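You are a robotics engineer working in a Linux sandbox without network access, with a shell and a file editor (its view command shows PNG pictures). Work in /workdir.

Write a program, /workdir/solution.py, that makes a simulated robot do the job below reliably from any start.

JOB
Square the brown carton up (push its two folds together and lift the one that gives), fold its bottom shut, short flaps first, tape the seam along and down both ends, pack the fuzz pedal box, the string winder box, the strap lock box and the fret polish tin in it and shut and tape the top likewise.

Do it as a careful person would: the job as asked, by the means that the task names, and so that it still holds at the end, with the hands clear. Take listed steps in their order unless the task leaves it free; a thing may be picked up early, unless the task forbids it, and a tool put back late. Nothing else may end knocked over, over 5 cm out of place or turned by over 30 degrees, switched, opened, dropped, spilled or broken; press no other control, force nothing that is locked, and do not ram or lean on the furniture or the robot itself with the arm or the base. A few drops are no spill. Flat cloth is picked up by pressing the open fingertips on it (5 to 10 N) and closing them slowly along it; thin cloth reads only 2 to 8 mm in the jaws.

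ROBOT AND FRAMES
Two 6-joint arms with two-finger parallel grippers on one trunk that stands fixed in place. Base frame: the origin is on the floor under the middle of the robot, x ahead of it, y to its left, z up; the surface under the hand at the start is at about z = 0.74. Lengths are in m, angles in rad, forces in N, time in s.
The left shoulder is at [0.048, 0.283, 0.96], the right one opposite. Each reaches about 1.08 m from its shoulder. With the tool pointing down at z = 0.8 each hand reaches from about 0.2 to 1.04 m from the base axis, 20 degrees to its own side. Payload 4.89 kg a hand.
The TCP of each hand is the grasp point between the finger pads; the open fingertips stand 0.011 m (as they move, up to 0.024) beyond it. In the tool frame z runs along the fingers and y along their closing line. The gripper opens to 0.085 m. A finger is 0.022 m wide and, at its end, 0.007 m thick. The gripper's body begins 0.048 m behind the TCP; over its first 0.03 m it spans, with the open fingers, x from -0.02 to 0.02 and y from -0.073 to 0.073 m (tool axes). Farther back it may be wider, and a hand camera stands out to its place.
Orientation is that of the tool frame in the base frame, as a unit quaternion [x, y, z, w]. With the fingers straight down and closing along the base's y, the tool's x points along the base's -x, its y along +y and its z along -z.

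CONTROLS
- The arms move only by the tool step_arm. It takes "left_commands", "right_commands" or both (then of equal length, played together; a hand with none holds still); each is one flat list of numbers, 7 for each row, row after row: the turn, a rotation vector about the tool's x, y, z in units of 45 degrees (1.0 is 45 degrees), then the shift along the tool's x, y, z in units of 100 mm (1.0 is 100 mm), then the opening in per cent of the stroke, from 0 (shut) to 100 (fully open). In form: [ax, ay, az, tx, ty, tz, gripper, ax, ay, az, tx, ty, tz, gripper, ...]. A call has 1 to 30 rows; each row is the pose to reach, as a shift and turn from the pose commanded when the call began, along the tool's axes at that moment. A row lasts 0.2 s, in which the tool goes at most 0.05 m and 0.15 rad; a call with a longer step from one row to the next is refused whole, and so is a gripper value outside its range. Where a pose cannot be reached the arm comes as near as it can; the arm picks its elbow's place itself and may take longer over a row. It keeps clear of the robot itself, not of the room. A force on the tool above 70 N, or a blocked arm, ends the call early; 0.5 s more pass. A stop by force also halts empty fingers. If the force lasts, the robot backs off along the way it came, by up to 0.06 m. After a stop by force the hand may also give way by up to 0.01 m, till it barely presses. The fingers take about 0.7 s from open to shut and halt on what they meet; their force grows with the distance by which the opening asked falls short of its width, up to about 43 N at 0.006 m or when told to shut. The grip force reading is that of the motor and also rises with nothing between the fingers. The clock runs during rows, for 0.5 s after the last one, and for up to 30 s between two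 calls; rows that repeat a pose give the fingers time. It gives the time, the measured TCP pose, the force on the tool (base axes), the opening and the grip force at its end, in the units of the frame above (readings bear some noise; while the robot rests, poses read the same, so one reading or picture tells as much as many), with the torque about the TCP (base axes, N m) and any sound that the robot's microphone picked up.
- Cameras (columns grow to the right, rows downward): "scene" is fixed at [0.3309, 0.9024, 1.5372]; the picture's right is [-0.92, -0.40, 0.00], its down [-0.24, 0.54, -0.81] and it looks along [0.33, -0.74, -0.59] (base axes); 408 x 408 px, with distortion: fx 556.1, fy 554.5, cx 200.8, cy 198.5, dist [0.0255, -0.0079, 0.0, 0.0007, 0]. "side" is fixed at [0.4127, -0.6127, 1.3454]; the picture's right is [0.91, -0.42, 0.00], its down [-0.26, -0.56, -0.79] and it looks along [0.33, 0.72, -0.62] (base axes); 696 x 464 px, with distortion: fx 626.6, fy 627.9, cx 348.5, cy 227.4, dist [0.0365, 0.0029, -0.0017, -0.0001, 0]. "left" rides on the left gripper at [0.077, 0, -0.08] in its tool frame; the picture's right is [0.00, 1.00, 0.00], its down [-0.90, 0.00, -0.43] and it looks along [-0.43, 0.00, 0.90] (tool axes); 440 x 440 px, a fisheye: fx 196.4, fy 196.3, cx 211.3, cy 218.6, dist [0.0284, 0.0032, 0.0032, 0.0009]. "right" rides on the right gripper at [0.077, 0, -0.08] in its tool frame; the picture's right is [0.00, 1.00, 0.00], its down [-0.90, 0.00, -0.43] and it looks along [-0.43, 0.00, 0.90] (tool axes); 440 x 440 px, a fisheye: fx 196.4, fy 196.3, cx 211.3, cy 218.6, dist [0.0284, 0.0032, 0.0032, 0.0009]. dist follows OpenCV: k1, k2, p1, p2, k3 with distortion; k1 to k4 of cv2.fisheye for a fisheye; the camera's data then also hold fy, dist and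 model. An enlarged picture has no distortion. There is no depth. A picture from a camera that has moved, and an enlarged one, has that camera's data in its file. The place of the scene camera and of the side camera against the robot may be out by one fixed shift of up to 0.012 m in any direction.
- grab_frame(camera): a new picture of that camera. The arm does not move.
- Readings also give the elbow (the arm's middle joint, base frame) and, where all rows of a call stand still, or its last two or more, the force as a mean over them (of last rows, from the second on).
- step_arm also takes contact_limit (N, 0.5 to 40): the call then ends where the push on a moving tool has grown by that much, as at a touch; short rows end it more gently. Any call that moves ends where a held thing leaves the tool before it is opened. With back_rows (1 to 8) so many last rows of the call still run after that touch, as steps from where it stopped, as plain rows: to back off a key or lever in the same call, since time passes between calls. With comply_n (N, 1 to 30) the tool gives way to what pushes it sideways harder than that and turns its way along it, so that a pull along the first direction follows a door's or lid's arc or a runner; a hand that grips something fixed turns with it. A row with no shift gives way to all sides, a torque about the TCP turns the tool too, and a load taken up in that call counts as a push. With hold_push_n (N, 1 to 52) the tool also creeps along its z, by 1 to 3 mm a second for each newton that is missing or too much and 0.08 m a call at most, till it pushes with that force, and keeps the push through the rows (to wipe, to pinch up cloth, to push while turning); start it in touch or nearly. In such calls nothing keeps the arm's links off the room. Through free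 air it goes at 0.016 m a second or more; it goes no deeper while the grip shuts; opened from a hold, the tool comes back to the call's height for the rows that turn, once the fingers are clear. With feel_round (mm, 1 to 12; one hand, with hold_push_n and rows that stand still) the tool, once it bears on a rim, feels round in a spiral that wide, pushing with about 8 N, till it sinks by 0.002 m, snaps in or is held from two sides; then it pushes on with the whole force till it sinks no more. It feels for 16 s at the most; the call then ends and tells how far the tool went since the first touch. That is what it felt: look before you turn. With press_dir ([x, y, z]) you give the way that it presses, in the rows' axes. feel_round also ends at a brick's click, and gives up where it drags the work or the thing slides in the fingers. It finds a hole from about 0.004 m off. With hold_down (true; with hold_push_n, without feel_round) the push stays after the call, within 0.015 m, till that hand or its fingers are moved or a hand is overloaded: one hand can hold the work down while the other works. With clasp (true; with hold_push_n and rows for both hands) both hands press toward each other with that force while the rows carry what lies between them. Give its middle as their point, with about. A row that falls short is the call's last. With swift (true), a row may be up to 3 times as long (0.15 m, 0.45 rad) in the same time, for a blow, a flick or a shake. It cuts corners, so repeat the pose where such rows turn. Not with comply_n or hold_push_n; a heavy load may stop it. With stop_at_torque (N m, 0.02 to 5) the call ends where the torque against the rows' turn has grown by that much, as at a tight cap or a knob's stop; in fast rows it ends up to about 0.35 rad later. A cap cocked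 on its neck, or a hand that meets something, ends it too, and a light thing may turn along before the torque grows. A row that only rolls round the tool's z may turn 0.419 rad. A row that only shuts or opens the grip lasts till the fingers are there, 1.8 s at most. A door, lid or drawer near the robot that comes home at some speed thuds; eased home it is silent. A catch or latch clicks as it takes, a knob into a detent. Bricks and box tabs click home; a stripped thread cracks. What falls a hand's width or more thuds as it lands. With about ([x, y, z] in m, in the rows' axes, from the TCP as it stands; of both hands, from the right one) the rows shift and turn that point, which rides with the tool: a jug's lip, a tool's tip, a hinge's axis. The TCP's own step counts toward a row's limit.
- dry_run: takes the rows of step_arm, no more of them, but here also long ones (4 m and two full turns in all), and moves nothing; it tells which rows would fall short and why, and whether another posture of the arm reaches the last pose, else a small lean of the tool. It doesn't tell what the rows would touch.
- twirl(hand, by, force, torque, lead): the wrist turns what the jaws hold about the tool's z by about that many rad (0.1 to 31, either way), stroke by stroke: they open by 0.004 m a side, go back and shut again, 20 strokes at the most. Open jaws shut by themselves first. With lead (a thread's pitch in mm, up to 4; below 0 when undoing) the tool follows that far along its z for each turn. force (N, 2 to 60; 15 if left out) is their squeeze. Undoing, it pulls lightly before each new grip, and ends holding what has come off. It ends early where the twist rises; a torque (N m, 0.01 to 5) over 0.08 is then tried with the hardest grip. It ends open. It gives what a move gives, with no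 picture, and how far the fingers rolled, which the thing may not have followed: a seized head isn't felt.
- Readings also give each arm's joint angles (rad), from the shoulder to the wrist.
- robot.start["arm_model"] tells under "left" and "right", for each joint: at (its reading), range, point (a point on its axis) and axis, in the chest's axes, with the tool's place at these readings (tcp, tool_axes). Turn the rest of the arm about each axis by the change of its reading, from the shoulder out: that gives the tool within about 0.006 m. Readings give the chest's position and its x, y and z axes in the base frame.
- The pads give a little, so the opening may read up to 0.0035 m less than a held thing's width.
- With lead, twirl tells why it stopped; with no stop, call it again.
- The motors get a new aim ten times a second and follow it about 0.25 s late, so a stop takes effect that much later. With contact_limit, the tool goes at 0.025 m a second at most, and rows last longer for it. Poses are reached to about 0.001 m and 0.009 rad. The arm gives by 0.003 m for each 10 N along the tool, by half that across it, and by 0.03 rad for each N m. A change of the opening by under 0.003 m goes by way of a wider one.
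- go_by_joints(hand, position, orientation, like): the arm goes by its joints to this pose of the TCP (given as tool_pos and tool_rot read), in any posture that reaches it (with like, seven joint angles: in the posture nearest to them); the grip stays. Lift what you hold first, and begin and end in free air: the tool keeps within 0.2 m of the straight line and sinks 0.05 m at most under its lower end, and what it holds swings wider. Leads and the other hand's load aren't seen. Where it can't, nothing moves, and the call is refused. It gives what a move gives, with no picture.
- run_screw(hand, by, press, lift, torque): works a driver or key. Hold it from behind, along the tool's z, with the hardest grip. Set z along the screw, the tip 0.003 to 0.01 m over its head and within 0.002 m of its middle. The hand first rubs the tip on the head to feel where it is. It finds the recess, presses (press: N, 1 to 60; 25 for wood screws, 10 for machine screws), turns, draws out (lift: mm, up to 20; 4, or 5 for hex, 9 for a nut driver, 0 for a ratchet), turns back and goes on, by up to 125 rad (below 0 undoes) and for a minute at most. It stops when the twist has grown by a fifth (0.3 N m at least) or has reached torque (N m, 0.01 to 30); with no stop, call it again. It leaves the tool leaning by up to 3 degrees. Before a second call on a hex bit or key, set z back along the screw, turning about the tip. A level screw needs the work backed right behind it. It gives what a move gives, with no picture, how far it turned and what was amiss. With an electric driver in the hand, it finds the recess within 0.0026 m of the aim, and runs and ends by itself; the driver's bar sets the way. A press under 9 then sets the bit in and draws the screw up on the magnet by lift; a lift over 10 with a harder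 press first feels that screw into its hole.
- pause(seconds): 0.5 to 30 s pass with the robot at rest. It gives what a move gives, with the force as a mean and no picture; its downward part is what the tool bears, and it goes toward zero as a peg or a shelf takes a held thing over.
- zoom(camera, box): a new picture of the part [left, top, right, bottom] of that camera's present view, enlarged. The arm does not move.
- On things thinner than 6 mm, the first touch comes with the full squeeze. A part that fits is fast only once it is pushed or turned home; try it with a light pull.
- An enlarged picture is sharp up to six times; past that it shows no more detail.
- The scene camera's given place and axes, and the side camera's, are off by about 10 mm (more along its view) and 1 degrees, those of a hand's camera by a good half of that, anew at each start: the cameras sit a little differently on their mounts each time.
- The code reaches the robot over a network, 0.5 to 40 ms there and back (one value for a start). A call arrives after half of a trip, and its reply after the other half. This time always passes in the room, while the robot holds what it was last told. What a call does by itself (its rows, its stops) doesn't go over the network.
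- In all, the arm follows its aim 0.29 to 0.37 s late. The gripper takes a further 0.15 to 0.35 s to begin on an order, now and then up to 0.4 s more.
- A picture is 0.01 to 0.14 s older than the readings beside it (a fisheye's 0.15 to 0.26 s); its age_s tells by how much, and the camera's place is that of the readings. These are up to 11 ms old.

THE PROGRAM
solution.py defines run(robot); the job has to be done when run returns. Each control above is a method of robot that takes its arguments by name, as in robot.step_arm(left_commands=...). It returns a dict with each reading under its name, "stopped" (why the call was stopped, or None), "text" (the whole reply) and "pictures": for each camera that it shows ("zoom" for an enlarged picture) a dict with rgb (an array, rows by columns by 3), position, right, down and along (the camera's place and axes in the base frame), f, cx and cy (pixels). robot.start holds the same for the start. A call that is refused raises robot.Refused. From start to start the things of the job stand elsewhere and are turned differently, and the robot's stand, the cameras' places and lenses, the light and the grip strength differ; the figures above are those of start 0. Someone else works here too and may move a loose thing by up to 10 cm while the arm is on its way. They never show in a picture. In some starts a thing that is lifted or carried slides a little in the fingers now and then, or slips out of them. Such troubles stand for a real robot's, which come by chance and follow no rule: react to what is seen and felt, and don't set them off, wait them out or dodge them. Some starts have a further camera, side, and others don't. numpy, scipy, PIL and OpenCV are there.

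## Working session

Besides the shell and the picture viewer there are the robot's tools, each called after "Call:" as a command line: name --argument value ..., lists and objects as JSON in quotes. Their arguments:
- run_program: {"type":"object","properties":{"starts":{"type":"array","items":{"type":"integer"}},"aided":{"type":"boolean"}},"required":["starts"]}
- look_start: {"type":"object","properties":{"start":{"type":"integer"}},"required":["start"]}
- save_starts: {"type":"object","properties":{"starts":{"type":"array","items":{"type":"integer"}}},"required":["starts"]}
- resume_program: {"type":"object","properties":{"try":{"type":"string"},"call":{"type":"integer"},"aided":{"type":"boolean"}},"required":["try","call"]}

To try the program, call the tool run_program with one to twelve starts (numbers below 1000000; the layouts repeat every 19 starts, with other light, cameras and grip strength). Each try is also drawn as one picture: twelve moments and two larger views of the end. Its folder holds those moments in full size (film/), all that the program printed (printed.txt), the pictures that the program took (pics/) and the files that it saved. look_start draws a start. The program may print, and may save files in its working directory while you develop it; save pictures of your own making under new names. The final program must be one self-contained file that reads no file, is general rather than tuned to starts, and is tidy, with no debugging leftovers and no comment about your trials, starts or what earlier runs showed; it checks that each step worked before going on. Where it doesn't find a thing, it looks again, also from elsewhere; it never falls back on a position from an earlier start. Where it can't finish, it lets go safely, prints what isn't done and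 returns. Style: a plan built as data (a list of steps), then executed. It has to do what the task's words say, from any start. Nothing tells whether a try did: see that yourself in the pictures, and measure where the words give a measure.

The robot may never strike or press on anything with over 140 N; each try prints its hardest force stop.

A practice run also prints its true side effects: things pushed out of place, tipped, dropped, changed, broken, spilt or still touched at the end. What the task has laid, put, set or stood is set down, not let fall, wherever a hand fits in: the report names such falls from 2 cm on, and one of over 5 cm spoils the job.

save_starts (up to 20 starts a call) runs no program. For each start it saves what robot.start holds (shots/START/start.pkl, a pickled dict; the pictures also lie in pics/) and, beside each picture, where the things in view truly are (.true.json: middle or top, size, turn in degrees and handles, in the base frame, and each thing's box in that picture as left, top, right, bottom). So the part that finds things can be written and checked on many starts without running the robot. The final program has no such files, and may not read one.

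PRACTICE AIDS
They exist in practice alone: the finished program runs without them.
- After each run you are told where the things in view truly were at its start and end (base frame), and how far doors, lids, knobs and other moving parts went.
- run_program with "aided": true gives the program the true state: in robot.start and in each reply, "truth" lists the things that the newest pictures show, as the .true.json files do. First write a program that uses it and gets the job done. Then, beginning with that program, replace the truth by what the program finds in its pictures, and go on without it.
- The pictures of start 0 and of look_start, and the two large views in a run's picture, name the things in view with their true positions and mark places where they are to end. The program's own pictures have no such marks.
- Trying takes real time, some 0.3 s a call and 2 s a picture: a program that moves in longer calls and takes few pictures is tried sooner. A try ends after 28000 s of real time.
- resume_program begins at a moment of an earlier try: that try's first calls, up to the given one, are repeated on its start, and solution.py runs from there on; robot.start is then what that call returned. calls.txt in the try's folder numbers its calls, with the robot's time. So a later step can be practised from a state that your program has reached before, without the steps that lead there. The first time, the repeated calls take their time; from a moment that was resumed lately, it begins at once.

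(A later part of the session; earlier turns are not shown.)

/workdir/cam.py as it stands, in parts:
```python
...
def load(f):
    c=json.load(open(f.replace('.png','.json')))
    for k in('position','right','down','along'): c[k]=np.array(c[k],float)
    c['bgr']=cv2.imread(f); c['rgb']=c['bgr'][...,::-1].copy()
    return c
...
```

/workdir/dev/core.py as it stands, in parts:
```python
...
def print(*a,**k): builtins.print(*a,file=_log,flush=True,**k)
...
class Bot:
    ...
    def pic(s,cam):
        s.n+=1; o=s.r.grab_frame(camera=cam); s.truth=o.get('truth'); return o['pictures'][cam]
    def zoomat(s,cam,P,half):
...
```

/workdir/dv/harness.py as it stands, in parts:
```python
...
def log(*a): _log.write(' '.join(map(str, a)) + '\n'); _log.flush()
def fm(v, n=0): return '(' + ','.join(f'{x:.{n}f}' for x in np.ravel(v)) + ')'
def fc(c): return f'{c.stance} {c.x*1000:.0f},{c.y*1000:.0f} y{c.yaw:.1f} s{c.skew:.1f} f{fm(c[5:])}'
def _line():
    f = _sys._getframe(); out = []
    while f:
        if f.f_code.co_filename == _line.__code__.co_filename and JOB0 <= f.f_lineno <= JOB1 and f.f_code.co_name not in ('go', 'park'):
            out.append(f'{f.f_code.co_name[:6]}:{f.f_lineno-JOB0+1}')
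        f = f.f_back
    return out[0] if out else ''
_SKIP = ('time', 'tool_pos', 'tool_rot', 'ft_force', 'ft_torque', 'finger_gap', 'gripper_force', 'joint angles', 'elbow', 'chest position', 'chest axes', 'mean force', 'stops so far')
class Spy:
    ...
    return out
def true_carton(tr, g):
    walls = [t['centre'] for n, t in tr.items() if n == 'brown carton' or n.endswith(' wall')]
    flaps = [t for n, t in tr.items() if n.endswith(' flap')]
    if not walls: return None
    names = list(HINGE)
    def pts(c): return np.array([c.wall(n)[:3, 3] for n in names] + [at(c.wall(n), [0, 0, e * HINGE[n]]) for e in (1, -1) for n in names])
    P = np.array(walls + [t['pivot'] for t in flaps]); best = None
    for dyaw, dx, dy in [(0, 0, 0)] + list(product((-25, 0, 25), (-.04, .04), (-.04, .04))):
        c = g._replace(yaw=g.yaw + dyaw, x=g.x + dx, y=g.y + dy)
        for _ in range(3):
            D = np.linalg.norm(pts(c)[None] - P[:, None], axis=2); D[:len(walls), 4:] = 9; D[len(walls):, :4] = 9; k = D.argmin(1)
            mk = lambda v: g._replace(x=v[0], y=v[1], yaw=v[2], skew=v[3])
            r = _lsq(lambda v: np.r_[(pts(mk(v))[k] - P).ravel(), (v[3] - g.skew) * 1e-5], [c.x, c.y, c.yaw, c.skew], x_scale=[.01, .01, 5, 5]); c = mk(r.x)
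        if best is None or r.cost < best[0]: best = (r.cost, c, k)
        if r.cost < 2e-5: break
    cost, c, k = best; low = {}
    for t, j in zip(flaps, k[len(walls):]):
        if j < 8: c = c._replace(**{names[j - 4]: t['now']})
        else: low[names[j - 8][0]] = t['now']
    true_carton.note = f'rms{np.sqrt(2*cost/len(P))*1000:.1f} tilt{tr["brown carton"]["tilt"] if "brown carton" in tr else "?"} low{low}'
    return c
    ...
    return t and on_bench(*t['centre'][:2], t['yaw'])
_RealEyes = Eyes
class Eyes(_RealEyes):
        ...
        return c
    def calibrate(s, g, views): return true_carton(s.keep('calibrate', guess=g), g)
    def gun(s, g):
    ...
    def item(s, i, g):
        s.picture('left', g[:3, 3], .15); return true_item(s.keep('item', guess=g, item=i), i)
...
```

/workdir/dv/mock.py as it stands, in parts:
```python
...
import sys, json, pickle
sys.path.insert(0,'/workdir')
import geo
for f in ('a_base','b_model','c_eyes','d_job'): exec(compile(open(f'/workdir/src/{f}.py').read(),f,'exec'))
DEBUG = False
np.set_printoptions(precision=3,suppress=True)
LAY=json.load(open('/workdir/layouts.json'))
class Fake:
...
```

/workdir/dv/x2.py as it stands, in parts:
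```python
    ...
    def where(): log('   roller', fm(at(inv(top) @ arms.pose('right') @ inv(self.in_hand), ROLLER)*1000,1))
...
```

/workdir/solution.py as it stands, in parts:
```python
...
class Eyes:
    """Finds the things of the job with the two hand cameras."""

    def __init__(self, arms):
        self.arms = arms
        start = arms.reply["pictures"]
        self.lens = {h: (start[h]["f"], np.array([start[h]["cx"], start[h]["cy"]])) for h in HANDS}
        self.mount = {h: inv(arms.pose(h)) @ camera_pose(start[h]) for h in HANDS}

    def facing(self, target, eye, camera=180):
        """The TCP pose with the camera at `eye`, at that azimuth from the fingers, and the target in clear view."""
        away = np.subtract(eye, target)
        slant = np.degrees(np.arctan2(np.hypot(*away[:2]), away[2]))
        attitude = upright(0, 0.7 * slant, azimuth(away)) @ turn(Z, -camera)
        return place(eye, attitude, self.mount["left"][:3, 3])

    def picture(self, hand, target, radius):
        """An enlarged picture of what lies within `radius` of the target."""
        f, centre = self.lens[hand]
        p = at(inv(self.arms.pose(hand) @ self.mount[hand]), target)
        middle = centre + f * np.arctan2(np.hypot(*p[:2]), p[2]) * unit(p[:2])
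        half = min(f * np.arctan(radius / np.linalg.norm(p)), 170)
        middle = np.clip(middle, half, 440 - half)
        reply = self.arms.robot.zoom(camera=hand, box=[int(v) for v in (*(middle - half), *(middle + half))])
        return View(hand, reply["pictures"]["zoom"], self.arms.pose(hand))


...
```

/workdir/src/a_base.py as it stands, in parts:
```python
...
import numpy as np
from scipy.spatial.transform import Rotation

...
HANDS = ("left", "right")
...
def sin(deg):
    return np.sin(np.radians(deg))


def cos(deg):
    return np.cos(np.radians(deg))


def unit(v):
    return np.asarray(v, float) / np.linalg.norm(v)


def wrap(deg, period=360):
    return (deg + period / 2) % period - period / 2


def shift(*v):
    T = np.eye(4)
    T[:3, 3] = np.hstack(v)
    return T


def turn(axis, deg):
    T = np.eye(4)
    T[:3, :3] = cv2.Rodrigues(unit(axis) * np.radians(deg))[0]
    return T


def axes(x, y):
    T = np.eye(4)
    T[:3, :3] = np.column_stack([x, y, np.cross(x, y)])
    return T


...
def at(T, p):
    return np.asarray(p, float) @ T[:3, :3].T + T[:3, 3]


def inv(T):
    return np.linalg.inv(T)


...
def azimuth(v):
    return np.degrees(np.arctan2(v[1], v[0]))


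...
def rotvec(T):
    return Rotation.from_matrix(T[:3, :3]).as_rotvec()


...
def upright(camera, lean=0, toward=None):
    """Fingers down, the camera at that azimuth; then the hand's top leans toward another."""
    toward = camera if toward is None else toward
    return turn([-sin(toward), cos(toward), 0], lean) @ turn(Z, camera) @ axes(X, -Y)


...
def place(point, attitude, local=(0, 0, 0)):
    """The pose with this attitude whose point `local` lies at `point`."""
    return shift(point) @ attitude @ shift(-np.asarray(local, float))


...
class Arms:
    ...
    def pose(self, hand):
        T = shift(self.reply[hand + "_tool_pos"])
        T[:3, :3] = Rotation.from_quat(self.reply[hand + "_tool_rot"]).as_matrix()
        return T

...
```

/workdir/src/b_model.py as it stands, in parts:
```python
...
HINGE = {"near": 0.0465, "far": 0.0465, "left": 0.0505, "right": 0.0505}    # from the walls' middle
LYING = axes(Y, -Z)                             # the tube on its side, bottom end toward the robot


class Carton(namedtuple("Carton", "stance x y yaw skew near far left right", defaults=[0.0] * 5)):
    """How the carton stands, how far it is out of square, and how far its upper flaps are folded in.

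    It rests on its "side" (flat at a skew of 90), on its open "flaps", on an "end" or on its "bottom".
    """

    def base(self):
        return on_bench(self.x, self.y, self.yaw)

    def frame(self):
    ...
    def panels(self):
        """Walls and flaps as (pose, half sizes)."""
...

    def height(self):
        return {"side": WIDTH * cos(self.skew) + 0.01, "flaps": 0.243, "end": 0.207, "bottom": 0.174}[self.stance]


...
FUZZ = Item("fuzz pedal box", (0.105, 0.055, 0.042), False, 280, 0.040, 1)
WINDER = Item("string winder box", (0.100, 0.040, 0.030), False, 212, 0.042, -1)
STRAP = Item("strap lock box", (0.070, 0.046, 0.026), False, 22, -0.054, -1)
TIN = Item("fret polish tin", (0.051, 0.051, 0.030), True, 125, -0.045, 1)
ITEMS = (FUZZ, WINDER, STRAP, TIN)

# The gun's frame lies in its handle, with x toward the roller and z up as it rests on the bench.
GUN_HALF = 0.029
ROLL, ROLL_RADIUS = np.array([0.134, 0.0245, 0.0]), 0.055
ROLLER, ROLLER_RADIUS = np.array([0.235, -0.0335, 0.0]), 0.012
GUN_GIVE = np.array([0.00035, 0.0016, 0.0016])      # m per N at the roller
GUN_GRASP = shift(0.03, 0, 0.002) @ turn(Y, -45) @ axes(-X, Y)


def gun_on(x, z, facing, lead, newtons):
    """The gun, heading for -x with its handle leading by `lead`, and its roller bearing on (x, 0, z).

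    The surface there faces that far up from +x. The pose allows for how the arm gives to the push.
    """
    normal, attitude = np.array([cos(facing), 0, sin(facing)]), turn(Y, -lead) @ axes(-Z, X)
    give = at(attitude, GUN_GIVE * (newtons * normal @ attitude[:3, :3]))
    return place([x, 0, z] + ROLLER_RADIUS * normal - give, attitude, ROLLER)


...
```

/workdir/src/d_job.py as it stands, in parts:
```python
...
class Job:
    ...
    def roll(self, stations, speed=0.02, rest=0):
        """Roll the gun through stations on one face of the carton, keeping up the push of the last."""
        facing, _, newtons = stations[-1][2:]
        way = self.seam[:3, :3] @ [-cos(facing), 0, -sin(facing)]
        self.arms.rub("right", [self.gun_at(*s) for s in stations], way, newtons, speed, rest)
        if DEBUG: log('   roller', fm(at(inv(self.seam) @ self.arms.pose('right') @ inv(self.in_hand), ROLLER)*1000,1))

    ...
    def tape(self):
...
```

```bash
cd /workdir; cat > dv/data.py <<'E'
"""offline access to the saved looks"""
import sys,glob,pickle,os,json,time
os.chdir('/workdir')
for f in ('a_base','b_model','c_eyes'): exec(compile(open(f'src/{f}.py').read(),f,'exec'))
from scipy.optimize import least_squares as _lsq
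_h=open('dv/harness.py').read(); exec(_h[_h.index('def true_carton'):_h.index('_RealEyes')]); exec(_h[_h.index('def fm'):_h.index('def _line')])
np.set_printoptions(precision=3,suppress=True,linewidth=200)
LAY=json.load(open('layouts.json'))
def looks(pat,kinds=None):
    for f in sorted(glob.glob(f'runs/{pat}/look_*.pkl')):
        d=pickle.load(open(f,'rb')); d['file']=f; d['run']=f.split('/')[1]; d['id']=d['run'].replace('_start','s')+'/'+f[-7:-4]
        if kinds and d['kind'] not in kinds: continue
        if d['kind'] in('carton','calibrate','peek'): d['guess']=Carton(*d['guess'])
        yield d
def sheet(ims,cols,h=330,out='v/a.png',labels=None):
    ims=[cv2.resize(i,(int(i.shape[1]*h/i.shape[0]),h),interpolation=cv2.INTER_AREA) for i in ims]
    w=max(i.shape[1] for i in ims); M=np.zeros((-(-len(ims)//cols)*h,cols*w,3),np.uint8)
    for k,i in enumerate(ims):
        if i.ndim==2: i=np.dstack([i]*3)
        i=np.ascontiguousarray(i)
        if labels: cv2.putText(i,labels[k],(3,12),0,.4,(255,255,0),1)
        M[k//cols*h:k//cols*h+h,k%cols*w:k%cols*w+i.shape[1]]=i
    cv2.imwrite(out,M[...,::-1])
E
cat > dv/x1.py <<'E'
exec(open('/workdir/dv/data.py').read())
ims=[];lb=[]
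for d in looks('046*',['bench']):
    for v in d['views']: ims.append(v['rgb']); lb.append(d['id']+v['hand']); print(v['rgb'].shape,v['f'],v['centre'])
sheet(ims[:12],4,330,labels=lb)
import collections; print(collections.Counter((d['run'],d['kind']) for d in looks('*')))
E
python3 dv/x1.py | tail -3
```

```text
(440, 440, 3) 102.6 [219.8 219.8]
(440, 440, 3) 102.6 [219.8 219.8]
Counter({('046_start15', 'carton'): 19, ('046_start7', 'carton'): 19, ('045_start0', 'carton'): 9, ('038_start0', 'carton'): 7, ('044_start0', 'carton'): 7, ('046_start13', 'carton'): 7, ('046_start17', 'carton'): 7, ('037_start0', 'carton'): 4, ('044_start0', 'item'): 4, ('045_start0', 'item'): 4, ('046_start15', 'item'): 4, ('046_start7', 'item'): 4, ('046_start14', 'carton'): 3, ('046_start4', 'carton'): 3, ('046_start7', 'peek'): 3, ('036_start0', 'carton'): 2, ('039_start0', 'carton'): 2, ('046_start15', 'gun'): 2, ('046_start15', 'held'): 2, ('046_start15', 'peek'): 2, ('046_start7', 'gun'): 2, ('046_start7', 'held'): 2, ('032_start0', 'bench'): 1, ('032_start0', 'carton'): 1, ('032_start0', 'calibrate'): 1, ('035_start0', 'bench'): 1, ('035_start11', 'bench'): 1, ('035_start3', 'bench'): 1, ('035_start5', 'bench'): 1, ('035_start9', 'bench'): 1, ('039_start0', 'gun'): 1, ('043_start0', 'held'): 1, ('044_start0', 'held'): 1, ('045_start0', 'gun'): 1, ('045_start0', 'held'): 1, ('046_start13', 'bench'): 1, ('046_start13', 'calibrate'): 1, ('046_start14', 'bench'): 1, ('046_start14', 'calibrate'): 1, ('046_start15', 'bench'): 1, ('046_start15', 'calibrate'): 1, ('046_start17', 'bench'): 1, ('046_start17', 'calibrate'): 1, ('046_start2', 'bench'): 1, ('046_start4', 'bench'): 1, ('046_start4', 'calibrate'): 1, ('046_start7', 'bench'): 1, ('046_start7', 'calibrate'): 1, ('046_start8', 'bench'):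 1})
```

View /workdir/v/a.png

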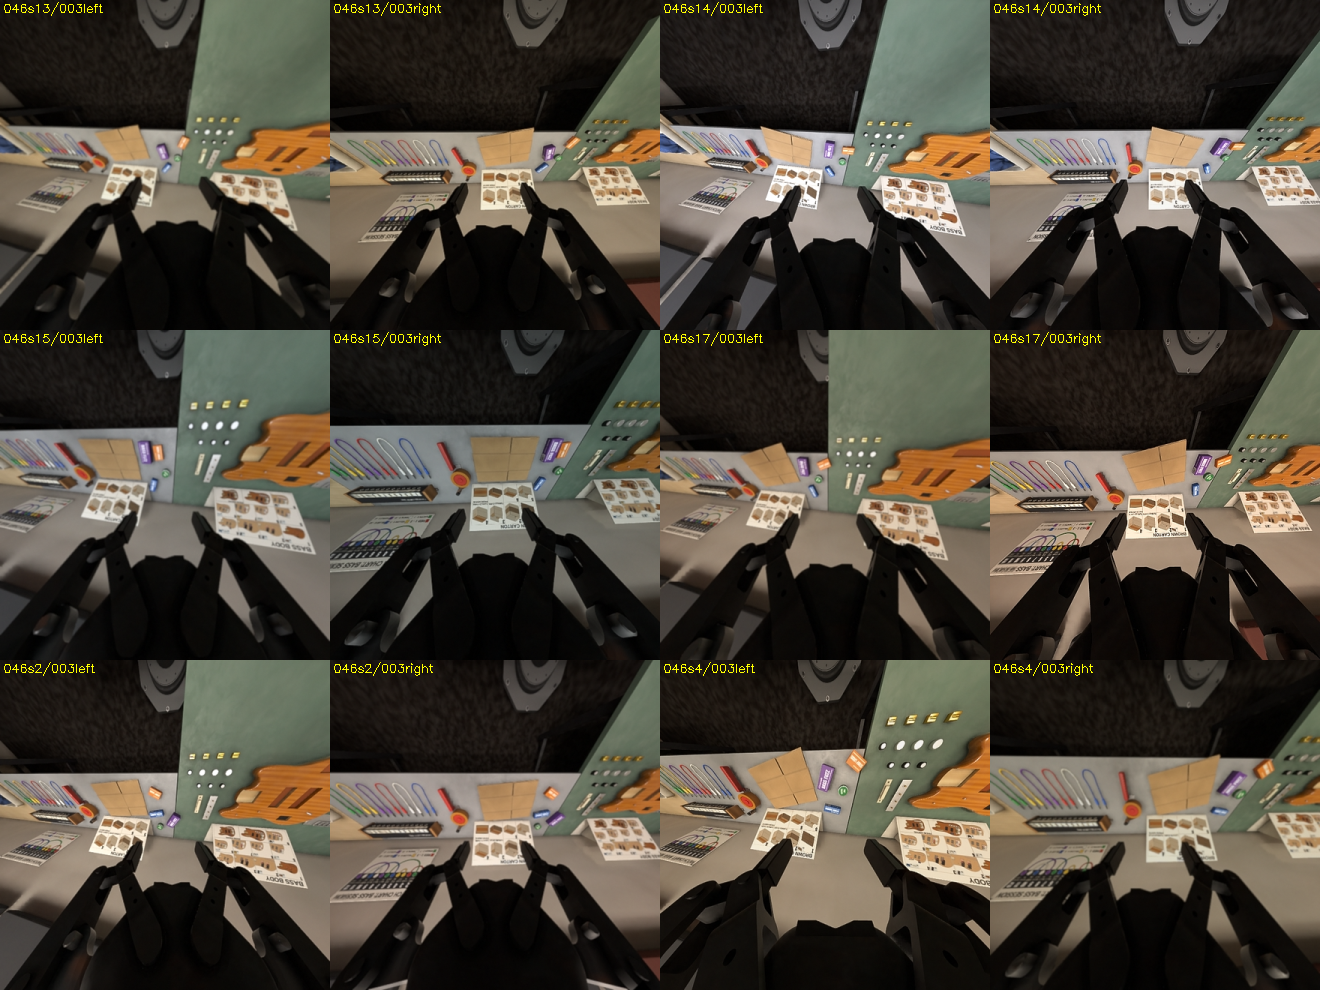

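```bash
cd /workdir; cat > dv/x1.py <<'E'
exec(open('/workdir/dv/data.py').read())
ims=[];lb=[]
D=list(looks('046_start7',['carton']))
for k in (1,2,3,5,6,7,8,9):
    d=D[k]
    for v in d['views']: ims.append(v['rgb']); lb.append(d['id']+v['hand'])
for run in ('13','17'):
  D=list(looks('046_start'+run,['carton']))
  for k in (0,5):
    d=D[k]
    for v in d['views']: ims.append(v['rgb']); lb.append(d['id']+v['hand'])
sheet(ims,6,260,labels=lb)
E
python3 dv/x1.py | tail -3
```

```text
(no output)
```

View /workdir/v/a.png

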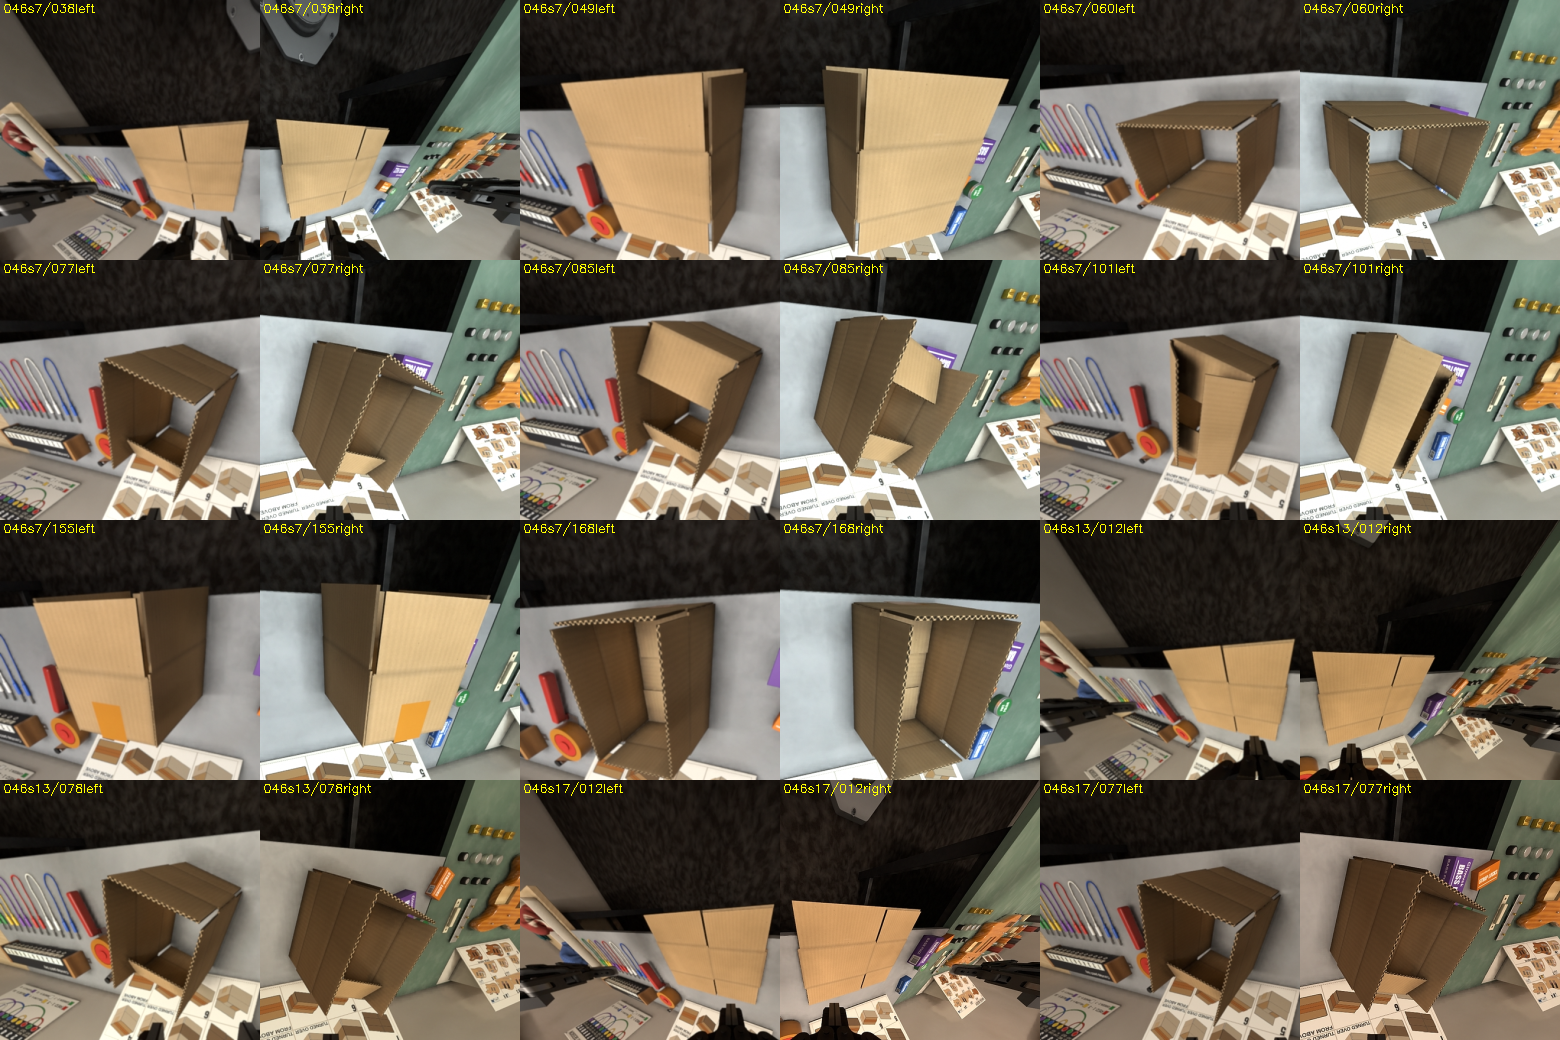

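```bash
cd /workdir; cat > dv/x1.py <<'E'
exec(open('/workdir/dv/data.py').read())
import matplotlib
E
python3 -c "import matplotlib" 2>&1; cat > dv/x1.py <<'E'
exec(open('/workdir/dv/data.py').read())
BOX=np.array(list(product((-1,1),repeat=3)))
def proj(v,P):
    p=at(inv(v['given']),P); return v['centre']+v['f']*p[...,:2]/np.maximum(p[...,2:],.02)
def mask(v,pieces):
    m=np.zeros(v['rgb'].shape[:2],np.uint8)
    for P in pieces: cv2.fillConvexPoly(m,cv2.convexHull(proj(v,P).round().astype(np.int32)),1)
    return m
def uv(px):
    l=np.log(px+4.); return np.c_[l[:,0]-l[:,1],l[:,2]-l[:,1],px[:,1]]
def q(a): return ' '.join('%5.2f..%5.2f'%tuple(np.percentile(a[:,k],[5,95])) if k<2 else '%3.0f..%3.0f'%tuple(np.percentile(a[:,k],[5,95])) for k in range(3)) if len(a)>30 else ' '*35
for run in ('046_start7','046_start13','046_start15','046_start17','046_start4','046_start14','038_start0'):
  D=list(looks(run,['carton']))
  for d in (D[0],D[-1]):
    c=true_carton(d['truth'],d['guess']); dx=LAY[int(run.split('start')[1])]['off'][0]
    for v in d['views'][:2]:
        im=cv2.GaussianBlur(v['rgb'].astype(np.float32),(0,0),1)
        m=mask(v,[at(P,BOX*h) for P,h in c.panels()]); ins=cv2.erode(m,np.ones((21,21)))>0; out=cv2.dilate(m,np.ones((31,31)))==0
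        b=mask(v,[np.array([[x,y,.74] for x in(.62+dx,.85+dx) for y in (c.y-.25,c.y+.2)])])>0
        fl=mask(v,[np.array([[x,y,.74] for x in(.5+dx,.58+dx) for y in (c.y-.25,c.y+.25)])])>0
        W=np.median(uv(im[b&out]),0); W0=W*[1,1,0]
        print(d['id'],v['hand'][0],'bench',fm(W,2),'| carton',q(uv(im[ins])-W0),'| floor',q(uv(im[fl&out])-W0))
E
python3 dv/x1.py
```

```text
Traceback (most recent call last):
  File "<string>", line 1, in <module>
    import matplotlib
ModuleNotFoundError: No module named 'matplotlib'
046s7/012 l bench (0.01,-0.02,163.72) | carton  0.19.. 0.21 -0.34..-0.31 145..164 | floor  0.10.. 0.19 -0.15..-0.07  16.. 33
046s7/012 r bench (-0.04,0.02,122.53) | carton  0.19.. 0.20 -0.35..-0.32 166..195 | floor  0.01.. 0.16 -0.24..-0.05   3.. 40
046s7/280 l bench (0.01,-0.02,176.38) | carton  0.19.. 0.40 -0.65..-0.31  24..160 | floor  0.09.. 0.19 -0.15..-0.07  17.. 36
046s7/280 r bench (-0.05,0.01,206.04) | carton  0.19.. 0.39 -0.56..-0.31  28..186 | floor  0.01.. 0.17 -0.24..-0.02   3.. 41
046s13/012 l bench (0.03,-0.07,164.30) | carton  0.20.. 0.21 -0.35..-0.32 146..165 | floor  0.10.. 0.19 -0.18..-0.09  16.. 33
046s13/012 r bench (0.06,-0.11,109.83) | carton  0.18.. 0.20 -0.34..-0.31 137..159 | floor -0.01.. 0.19 -0.19.. 0.00   2.. 31
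046s13/086 l bench (0.03,-0.08,136.02) | carton  0.19.. 0.36 -0.58..-0.30  36..153 | floor  0.09.. 0.19 -0.17..-0.08  16.. 32
046s13/086 r bench (0.05,-0.10,155.81) | carton  0.19.. 0.29 -0.42..-0.30  49..142 | floor  0.01.. 0.21 -0.21..-0.00   2.. 27
046s15/012 l bench (-0.02,0.01,143.92) | carton  0.20.. 0.21 -0.35..-0.32 133..152 | floor  0.09.. 0.19 -0.15..-0.07  14.. 28
046s15/012 r bench (-0.03,0.05,78.29) | carton  0.18.. 0.19 -0.39..-0.36 133..159 | floor -0.01.. 0.16 -0.24..-0.06   2.. 29
046s15/280 l bench (-0.02,0.01,149.08) | carton  0.20.. 0.42 -0.68..-0.31  15..135 | floor  0.09.. 0.19 -0.15..-0.06  14.. 29
046s15/280 r bench (-0.05,0.00,146.80) | carton  0.19.. 0.42 -0.48..-0.30  12..132 | floor -0.01.. 0.18 -0.19..-0.00   1.. 26
046s17/012 l bench (0.05,-0.07,155.88) | carton  0.20.. 0.21 -0.34..-0.32 140..156 | floor  0.11.. 0.22 -0.19..-0.09  15.. 30
046s17/012 r bench (0.15,0.01,64.37) | carton  0.14.. 0.15 -0.44..-0.41 146..168 | floor -0.05.. 0.15 -0.30..-0.12   2.. 33
046s17/085 l bench (0.06,-0.08,119.98) | carton  0.20.. 0.39 -0.66..-0.31  29..134 | floor  0.10.. 0.23 -0.19..-0.08  13.. 26
046s17/085 r bench (0.09,-0.08,162.26) | carton  0.20.. 0.29 -0.41..-0.31  52..150 | floor  0.02.. 0.22 -0.22..-0.02   2.. 31
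046s4/012 l bench (0.06,-0.10,171.52) | carton  0.19.. 0.21 -0.35..-0.32 152..172 | floor  0.10.. 0.22 -0.34..-0.10  17..165
046s4/012 r bench (0.06,-0.08,108.20) | carton  0.18.. 0.19 -0.36..-0.33 149..173 | floor -0.02.. 0.17 -0.22..-0.04   2.. 34
046s4/049 l bench (0.06,-0.10,165.57) | carton  0.19.. 0.21 -0.36..-0.32 129..169 | floor  0.11.. 0.22 -0.35..-0.10  18..159
046s4/049 r bench (0.05,-0.09,155.44) | carton  0.18.. 0.20 -0.35..-0.32 154..181 | floor -0.03.. 0.19 -0.22..-0.02   2.. 33
046s14/012 l bench (0.00,0.03,182.69) | carton  0.19.. 0.21 -0.32..-0.29 162..185 | floor  0.09.. 0.18 -0.14..-0.07  19.. 39
046s14/012 r bench (0.02,0.02,105.07) | carton  0.19.. 0.20 -0.34..-0.31 143..171 | floor -0.01.. 0.18 -0.22..-0.05   2.. 33
046s14/050 l bench (0.00,0.03,187.23) | carton  0.19.. 0.21 -0.33..-0.29 143..186 | floor  0.09.. 0.19 -0.14..-0.06  20.. 38
046s14/050 r bench (0.01,0.01,162.57) | carton  0.19.. 0.21 -0.33..-0.30 154..186 | floor -0.00.. 0.19 -0.23..-0.03   2.. 35
038s0/043 l bench (0.09,-0.09,152.27) | carton  0.19.. 0.21 -0.36..-0.33 139..161 | floor  0.11.. 0.22 -0.20..-0.09  16.. 32
038s0/043 r bench (0.41,0.49,21.70) | carton -0.18..-0.17 -0.91..-0.88 114..135 | floor -0.39..-0.16 -0.75..-0.54   1.. 25
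038s0/110 l bench (0.09,-0.09,141.14) | carton  0.20.. 0.37 -0.58..-0.32  23..130 | floor  0.11.. 0.23 -0.21..-0.09  14.. 29
038s0/110 r bench (0.03,-0.06,138.81) | carton  0.20.. 0.36 -0.44..-0.32  20..130 | floor -0.00.. 0.21 -0.20..-0.00   1.. 25
```

```bash
cd /workdir; cat > dv/x1.py <<'E'
exec(open('/workdir/dv/data.py').read())
ims=[];lb=[]
for d in list(looks('046*',['item','gun','held']))+list(looks('045*',['gun','held'])):
    for v in d['views']:
        ims.append(v['rgb']); lb.append(d['id']+v['hand'])
        if d['run']=='046_start7': print(d['kind'],v['f'],np.arctan(220/v['f']))
sheet(ims,6,260,labels=lb)
E
python3 dv/x1.py; grep zoom runs/046_start7/calls.txt | sed -n '1,3p;24,30p' | cut -c1-150
```

```text
gun 229.1 0.7651381881493596
held 102.6 1.1344180346284
item 314.2 0.6108541147515999
item 317.6 0.6058065808331348
item 317.5 0.6059539963696646
item 315.4 0.6090642701368
gun 227.8 0.7679814342914348
held 102.6 1.1344180346284
2 3.6 s zoom
3 3.6 s zoom
11 25.3 s zoom
101 296.9 s zoom
103 302.4 s zoom
113 332.4 s zoom
143 427.1 s zoom
154 464.0 s zoom
155 464.0 s zoom
167 497.1 s zoom
```

View /workdir/v/a.png

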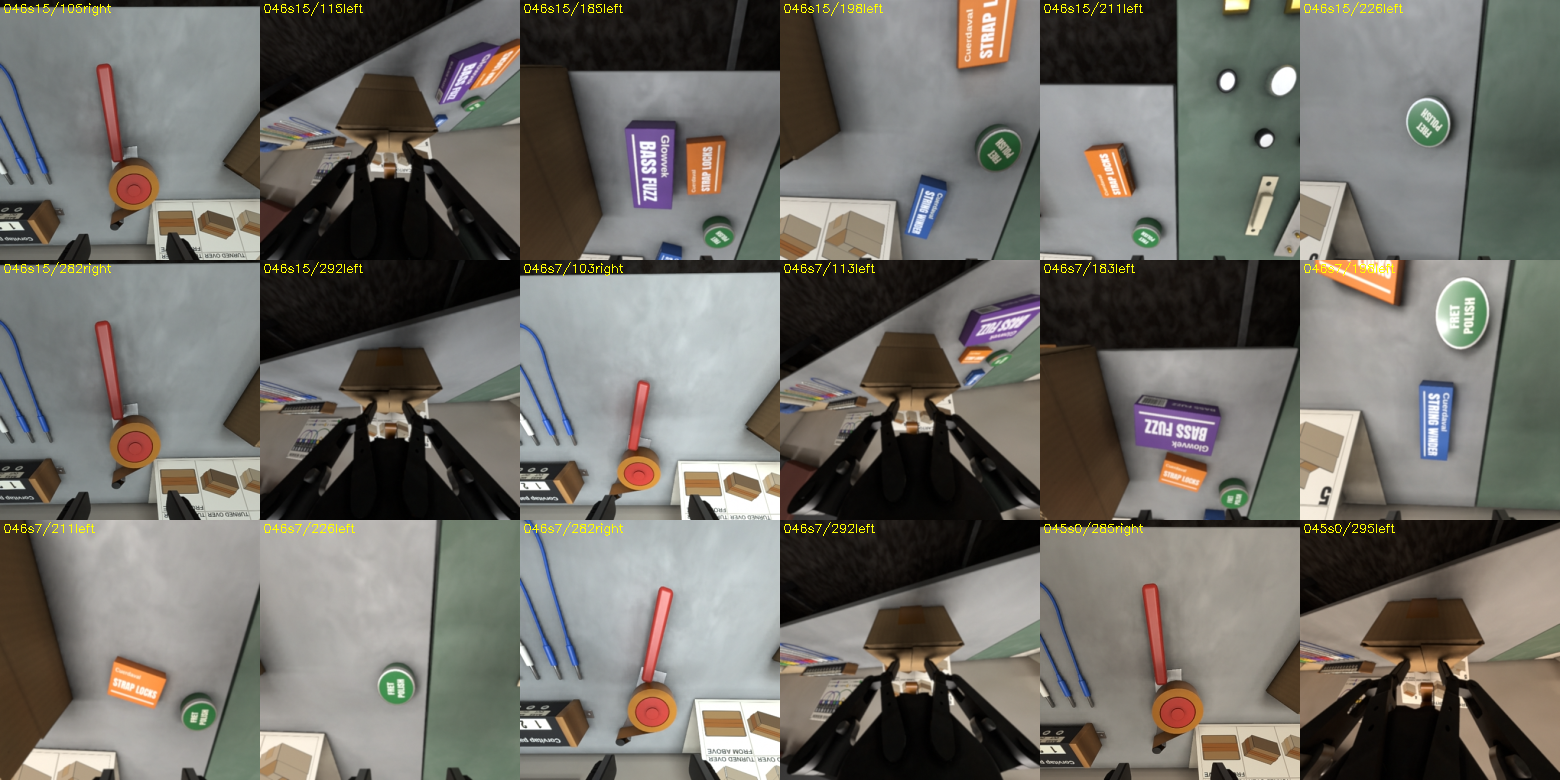

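```bash
cd /workdir; python3 - <<'E'
s=open('src/a_base.py').read()
s=s.replace("from scipy.spatial.transform","from scipy.optimize import least_squares\nfrom scipy.spatial.transform")
open('src/a_base.py','w').write(s)
s=open('src/b_model.py').read()
s=s.replace('''LYING = axes(Y, -Z)                             # the tube on its side, bottom end toward the robot
''','''LYING = axes(Y, -Z)                             # the tube on its side, bottom end toward the robot


def block(T, half):
    """The corners of a box."""
    return at(T, np.array(list(product((-1, 1), repeat=3))) * half)


def drum(T, radius, half):
    """Points round the two rims of an upright cylinder."""
    return at(T, [(radius * cos(a), radius * sin(a), z) for a in range(0, 360, 15) for z in (-half, half)])
''')
s=s.replace('''    def height(self):''','''    def solids(self):
        return [block(*panel) for panel in self.panels()]

    def height(self):''')
s=s.replace('''ITEMS = (FUZZ, WINDER, STRAP, TIN)
''','''ITEMS = (FUZZ, WINDER, STRAP, TIN)


def item_solids(item, lying):
    half = np.array(item.size) / 2
    middle = lying @ shift(0, 0, half[2])
    return [drum(middle, half[0], half[2]) if item.round else block(middle, half)]

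''')
s=s.replace('''def gun_on(''','''def gun_solids(gun):
    return [block(gun, HANDLE), drum(gun @ shift(ROLL), ROLL_RADIUS, TAPE / 2)]


def gun_on(''')
s=s.replace("GUN_HALF = 0.029\n","GUN_HALF, TAPE = 0.029, 0.048\nHANDLE = np.array([0.06, 0.011, 0.016])             # half sizes\n")
open('src/b_model.py','w').write(s)
E
cat > src/c_eyes.py <<'E'
# ---------------------------------------------------------------- seeing

def camera_pose(picture):
    right = unit(picture["right"])
    return shift(picture["position"]) @ axes(right, unit(np.cross(picture["along"], right)))


def ramp(value, none, full):
    return np.clip((value - none) / (full - none), 0, 1)


def sample(image, points):
    """The image's values at pixel positions (rows x columns x 2)."""
    return cv2.remap(image, points.astype(np.float32), None, cv2.INTER_LINEAR, borderMode=cv2.BORDER_REPLICATE)


class View:
    """A picture without distortion, and the camera that took it."""

    def __init__(self, hand, picture, tool, error, white):
        self.hand, self.tool, self.given = hand, tool, camera_pose(picture)
        self.f, self.centre = picture["f"], np.array([picture["cx"], picture["cy"]])
        self.rgb = cv2.GaussianBlur(picture["rgb"].astype(np.float32), (0, 0), 0.8) / np.float32(white)
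        self.allow_for(error)

    def allow_for(self, error):
        """Take in by how much the camera sits off its given place on the tool."""
        self.camera = self.tool @ error @ inv(self.tool) @ self.given
        self.inward = inv(self.camera)

    def project(self, points):
        p = at(self.inward, points)
        return self.centre + self.f * p[..., :2] / np.maximum(p[..., 2:], 0.02)

    def rays(self, pixels):
        flat = (np.asarray(pixels, float) - self.centre) / self.f
        return np.concatenate([flat, np.ones_like(flat[..., :1])], -1) @ self.camera[:3, :3].T

    def on_level(self, pixel, z):
        ray = self.rays(pixel)
        return self.camera[:3, 3] + ray * (z - self.camera[2, 3]) / ray[2]

    def cover(self, solids, scale=1.0):
        """Which pixels the solids cover."""
        mask = np.zeros(np.round(np.multiply(self.rgb.shape[:2], scale)).astype(int), np.uint8)
        for corners in solids:
            pixels = ((self.project(corners) + 0.5) * scale - 0.5) * 16
            cv2.fillConvexPoly(mask, cv2.convexHull(pixels.astype(np.int32)), 1, shift=4)
        return mask

    def brown(self):
        """For each pixel, from 0 to 1, how much it looks like card or tape."""
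        r, g, b = np.moveaxis(np.log(cv2.GaussianBlur(self.rgb, (0, 0), 1) + 4), 2, 0)
        return np.minimum(ramp(r - b, 0.34, 0.48), ramp(g - b, 0.12, 0.22)) * ramp(r - g, 0.04, 0.12)

    def tinted(self, hue, within, saturation, print_px=1):
        """For each pixel, how much it has that colour; print up to that size is painted over."""
        h, s, v = np.moveaxis(cv2.cvtColor(self.rgb, cv2.COLOR_RGB2HSV), 2, 0)
        like = np.minimum(ramp(np.abs(wrap(h - hue)), within + 5, within - 5), ramp(s, 0.7 * saturation, saturation))
        brush = cv2.getStructuringElement(cv2.MORPH_ELLIPSE, (int(print_px) | 1,) * 2)
        return cv2.morphologyEx((like * ramp(v, 20, 35)).astype(np.float32), cv2.MORPH_CLOSE, brush)


class Fit:
    """Lays a thing's outline over the patches of its colour in some views.

    `solids` gives the corners of the thing's convex parts for a vector of numbers, which are sought.
    """

    def __init__(self, solids, views, maps):
        self.solids, self.views, self.maps = solids, views, maps
        self.small = [cv2.resize(m, None, fx=0.25, fy=0.25, interpolation=cv2.INTER_AREA) - 0.5 for m in maps]

    def overlap(self, numbers):
        solids = self.solids(numbers)
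        return sum(float((v.cover(solids, 0.25) * m).sum()) for v, m in zip(self.views, self.small))

    def rough(self, numbers, steps):
        """Climb, in ever shorter steps, to where the thing covers most of its colour."""
        best = self.overlap(numbers), np.array(numbers, float)
        moves = [sign * row for row in np.diag(steps) if row.any() for sign in (1, -1)]
        for scale in (1, 0.5, 0.25, 0.12):
            for _ in range(20):
                top = max(((self.overlap(n), n) for n in (best[1] + scale * m for m in moves)), key=lambda t: t[0])
                if top[0] <= best[0]:
                    break
                best = top
        return best

    def outline(self, view, solids):
        """Points along the outline: the two corners each lies between, how far between, and its normal."""
        pixels, marks, first = view.project(np.vstack(solids)), [], 0
        for corners in solids:
            hull = first + cv2.convexHull(pixels[first:first + len(corners)].astype(np.float32), returnPoints=False)[:, 0]
            for i, j in zip(hull, np.roll(hull, -1)):
                n = int(min(np.linalg.norm(pixels[j] - pixels[i]) / 5 + 0.7, 100))
                marks += [(i, j, (k + 0.5) / n) for k in range(n)]
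            first += len(corners)
        i, j, s = np.reshape(marks, (-1, 3)).T
        i, j, s = i.astype(int), j.astype(int), s[:, None]
        along = pixels[j] - pixels[i]
        normal = along[:, ::-1] * [1, -1] / np.linalg.norm(along, axis=1, keepdims=True)
        point = pixels[i] + s * along
        beyond = sample(view.cover(solids), point[:, None] + normal[:, None] * np.array([[2.], [5], [8]]))
        keep = ~beyond.any(1) & ((point > 4) & (point < np.subtract(view.rgb.shape[1::-1], 5))).all(1)
        return i[keep], j[keep], s[keep], normal[keep], point[keep]

    def edges(self, view, likeness, point, normal, reach):
        """How far out along each normal the colour ends (px), or nan where it does not."""
        offsets = np.arange(-reach - 5.0, reach + 6)
        line = point[:, None] + normal[:, None] * offsets[:, None]
        drop = cv2.filter2D(sample(likeness, line), -1, np.array([[1, 1, 1, 1, 0, -1, -1, -1, -1]]) / 4)
        slope = np.linalg.norm(np.gradient(sample(view.rgb, line), axis=1), axis=2)
        rows = np.arange(len(point))
        k = 5 + (drop - 0.1 * np.abs(offsets) / reach)[:, 5:-5].argmax(1)
        clear = drop[rows, k] > 0.35
        k = k - 3 + (slope[rows[:, None], k[:, None] + np.arange(-3, 4)] * [.5, .8, 1, 1, 1, .8, .5]).argmax(1)
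        near = slope[rows[:, None], k[:, None] + np.arange(-2, 3)] ** 2 + 1e-6
        return np.where(clear, offsets[k] + near @ np.arange(-2, 3) / near.sum(1), np.nan)

    def fine(self, numbers, leeway):
        """Draw the outline onto the edges. Gives the numbers and the share of the outline that met one."""
        start, leeway = np.array(numbers, float), np.array(leeway, float)
        change = np.zeros(len(start))
        for reach in (12, 7, 4, 3):
            solids, found, total = self.solids(start + change * leeway), [], 0
            for view, likeness in zip(self.views, self.maps):
                i, j, s, normal, point = self.outline(view, solids)
                if len(point):
                    out = self.edges(view, likeness, point, normal, reach)
                    ok, total = np.isfinite(out), total + len(out)
                    found.append((view, i[ok], j[ok], s[ok], normal[ok], ((point * normal).sum(1) + out)[ok]))
            if sum(len(f[1]) for f in found) < 15:
                return start, 0.0

            def misses(change):
                corners, rows = np.vstack(self.solids(start + change * leeway)), []
                for view, i, j, s, normal, goal in found:
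                    pixels = view.project(corners)
                    rows.append(((pixels[i] * (1 - s) + pixels[j] * s) * normal).sum(1) - goal)
                return np.concatenate(rows + [change])

            best = least_squares(misses, change, loss="cauchy", f_scale=reach / 3, max_nfev=8)
            change = best.x
        return start + change * leeway, (np.abs(best.fun[:-len(start)]) < 2).sum() / total


def lit_as(carton, view):
    """How well the picture's brightness agrees with light from above on this carton."""
    pixels = np.stack(np.meshgrid(*(np.arange(2, n, 5) for n in view.rgb.shape[1::-1])), -1).reshape(-1, 2)
    rays, depth, upward = view.rays(pixels), np.full(len(pixels), np.inf), np.zeros(len(pixels))
    for panel, half in carton.panels():
        eye, way = at(inv(panel), view.camera[:3, 3]), rays @ panel[:3, :3]
        far = -eye[0] / way[:, 0]
        hit = (far > 0) & (far < depth) & (np.abs(eye + way * far[:, None])[:, 1:] < half[1:]).all(1)
        depth[hit], upward[hit] = far[hit], max(0, panel[2, 0] * np.sign(eye[0]))
    seen = np.isfinite(depth)
    return pixels[seen], upward[seen]


class Eyes:
    """Finds the things of the job with the two hand cameras."""

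    def __init__(self, arms):
        self.arms = arms
        start = arms.reply["pictures"]
        self.lens = {h: (start[h]["f"], np.array([start[h]["cx"], start[h]["cy"]])) for h in HANDS}
        self.mount = {h: inv(arms.pose(h)) @ camera_pose(start[h]) for h in HANDS}
        self.error = dict.fromkeys(HANDS, np.eye(4))
        self.white = dict.fromkeys(HANDS, np.ones(3))

    def facing(self, target, eye, camera=180):
        """The TCP pose with the camera at `eye`, at that azimuth from the fingers, and the target in clear view."""
        away = np.subtract(eye, target)
        slant = np.degrees(np.arctan2(np.hypot(*away[:2]), away[2]))
        attitude = upright(0, 0.7 * slant, azimuth(away)) @ turn(Z, -camera)
        return place(eye, attitude, self.mount["left"][:3, 3])

    def picture(self, hand, points, margin):
        """An enlarged picture of some points and of what lies within `margin` of them."""
        f, centre = self.lens[hand]
        tool = self.arms.pose(hand)
        p = at(inv(tool @ self.mount[hand]), np.vstack(points))
        off = np.hypot(p[:, 0], p[:, 1])[:, None]
        pixels = centre + f * np.arctan2(off, p[:, 2:]) * p[:, :2] / off
        half = np.ptp(pixels, axis=0).max() / 2 + f * margin / np.linalg.norm(p.mean(0))
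        half = np.clip(half / 1.2, 40, 150)
        middle = np.clip((pixels.min(0) + pixels.max(0)) / 2, half, 440 - half)
        reply = self.arms.robot.zoom(camera=hand, box=[int(v) for v in (*(middle - half), *(middle + half))])
        return View(hand, reply["pictures"]["zoom"], tool, self.error[hand], self.white[hand])

    def calibrate(self, flat, views):
        """Find the flat carton together with how each camera sits on its hand."""
        def solids(numbers):
            for hand, off in zip(HANDS, numbers[4:].reshape(2, 6)):
                slip = shift(off[:3])
                slip[:3, :3] = cv2.Rodrigues(off[3:])[0]
                self.error[hand] = self.mount[hand] @ slip @ inv(self.mount[hand])
            for view in views:
                view.allow_for(self.error[view.hand])
            return Carton("side", *numbers[:4]).solids()

        fit = Fit(solids, views, [view.brown() for view in views])
        numbers, share = fit.fine([*flat[1:5]] + [0] * 12, [0.02, 0.02, 5, 0.01] + ([0.005] * 3 + [0.01] * 3) * 2)
        solids(numbers)
        return Carton("side", *numbers[:4]), share

    def carton(self, guess, views):
        """The carton near the guess, and the share of its outline that is seen there."""
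        lying = guess.stance == "side"
        fit = Fit(lambda numbers: Carton(guess.stance, *numbers).solids(), views, [view.brown() for view in views])
        _, numbers = fit.rough(guess[1:], [0.02, 0.02, 8, 12 * lying, 0, 0, 0, 0])
        numbers, share = fit.fine(numbers, [0.02, 0.02, 8, 5] + [0.01 if lying else 2] * 4)
        return Carton(guess.stance, *numbers), share
E
cat >> dv/data.py <<'E'
class OffEyes(Eyes):
    def __init__(s,d):
        s.mount=d['mount']; s.error=dict.fromkeys(HANDS,np.eye(4)); s.white=dict.fromkeys(HANDS,np.ones(3))
    def views(s,d):
        return [View(v['hand'],dict(rgb=v['rgb'],position=v['given'][:3,3],right=v['given'][:3,0],along=v['given'][:3,2],f=v['f'],cx=v['centre'][0],cy=v['centre'][1]),v['tool'],s.error[v['hand']],s.white[v['hand']]) for v in d['views']]
def draw(v,solids,like=None,col=(0,255,0)):
    im=np.clip(v.rgb,0,255).astype(np.uint8)
    if like is not None: im=np.dstack([im[...,0],im[...,1],(like*255).astype(np.uint8)])
    im=np.ascontiguousarray(im); cs,_=cv2.findContours(v.cover(solids),cv2.RETR_LIST,cv2.CHAIN_APPROX_NONE); cv2.drawContours(im,cs,-1,col,1); return im
def dc(c,t): return f'dx{(c.x-t.x)*1000:+5.1f} dy{(c.y-t.y)*1000:+5.1f} yaw{c.yaw-t.yaw:+5.1f} sk{c.skew-t.skew:+5.1f} f{fm(np.subtract(c[5:],t[5:]))}'
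def white_of(v):
    l=np.log(v.rgb+4); u=l[...,0]-l[...,1]; w=l[...,2]-l[...,1]
    P=np.array([[[x,y,.74] for y in np.arange(-.6,.1,.004)] for x in np.arange(.6,.9,.004)]); px=v.project(P)
    u,w,g=[sample(a,px) for a in (u,w,v.rgb[...,1])]; ok=(np.abs(u)<.13)&(np.abs(w)<.16)&(g>80)
    return np.exp([np.median(u[ok]),0,np.median(w[ok])])
E
cat > dv/x1.py <<'E'
exec(open('/workdir/dv/data.py').read())
CAL={}
for run in ('032_start0','046_start7','046_start13','046_start15','046_start17','046_start4','046_start14'):
    b=next(looks(run,['bench'])); e=OffEyes(b)
    for v in e.views(b): e.white[v.hand]=white_of(v)
    d=next(looks(run,['calibrate'])); t=true_carton(d['truth'],d['guess']); V=e.views(d); t0=time.time()
    c,sh=e.calibrate(d['guess']._replace(x=t.x+.004,y=t.y-.005,yaw=t.yaw+1,skew=88),V)
    print(run,dc(c,t),'%.2f %.1fs'%(sh,time.time()-t0),*[fm((inv(e.mount[h])@e.error[h]@e.mount[h])[:3,3]*1000,1)+fm(np.degrees(rotvec(e.error[h])),2) for h in HANDS],fm(e.white['left'],2))
    CAL[run]=(e.error,e.white)
    if run=='046_start13': sheet([draw(v,c.solids(),v.brown()) for v in V],3,440)
pickle.dump(CAL,open('dv/cal.pkl','wb'))
E
python3 dv/x1.py
```

```text
032_start0 dx -0.2 dy +0.3 yaw +0.4 sk +0.3 f(0,0,-0,0) 0.95 0.7s (10.4,2.4,10.9)(-0.03,-0.48,-0.83) (-0.8,-1.6,8.1)(-0.41,0.48,-0.22) (1.10,1.00,0.91)
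046_start7 dx -1.4 dy +1.2 yaw +0.9 sk +0.3 f(0,0,-0,0) 0.97 0.6s (-5.1,1.2,-5.9)(-0.79,-0.30,-0.26) (-0.7,2.5,-2.0)(0.17,0.07,-0.27) (1.02,1.00,0.98)
046_start13 dx -0.7 dy -0.3 yaw +0.3 sk +0.3 f(0,0,-0,0) 0.96 0.7s (-7.7,5.6,1.6)(-0.10,0.09,-0.15) (0.5,-4.7,-6.9)(-0.54,0.15,-0.32) (1.03,1.00,0.94)
046_start15 dx -2.0 dy +0.9 yaw +0.8 sk +0.3 f(0,0,-0,0) 0.98 0.6s (-1.1,-2.3,-4.5)(-0.31,0.01,-1.25) (0.7,2.9,1.2)(-0.92,-0.12,-0.15) (1.01,1.00,1.00)
046_start17 dx -1.3 dy +0.6 yaw +0.7 sk +0.3 f(0,0,-0,0) 0.93 0.7s (-4.8,-1.1,2.0)(0.01,1.09,-0.64) (-3.1,-2.4,6.7)(-0.55,-0.14,-0.56) (1.06,1.00,0.94)
046_start4 dx -1.3 dy +0.2 yaw +0.3 sk +0.3 f(0,0,-0,0) 0.95 0.7s (-3.7,5.9,25.2)(0.18,-0.35,-0.51) (3.7,-2.1,-0.5)(0.14,0.17,-0.38) (1.07,1.00,0.90)
046_start14 dx -0.2 dy +0.6 yaw +0.4 sk +0.3 f(0,0,-0,0) 0.98 0.6s (-7.4,-7.4,1.4)(-0.07,0.09,-0.91) (-1.1,1.3,2.2)(0.08,-0.19,-0.30) (1.01,1.00,1.02)
```

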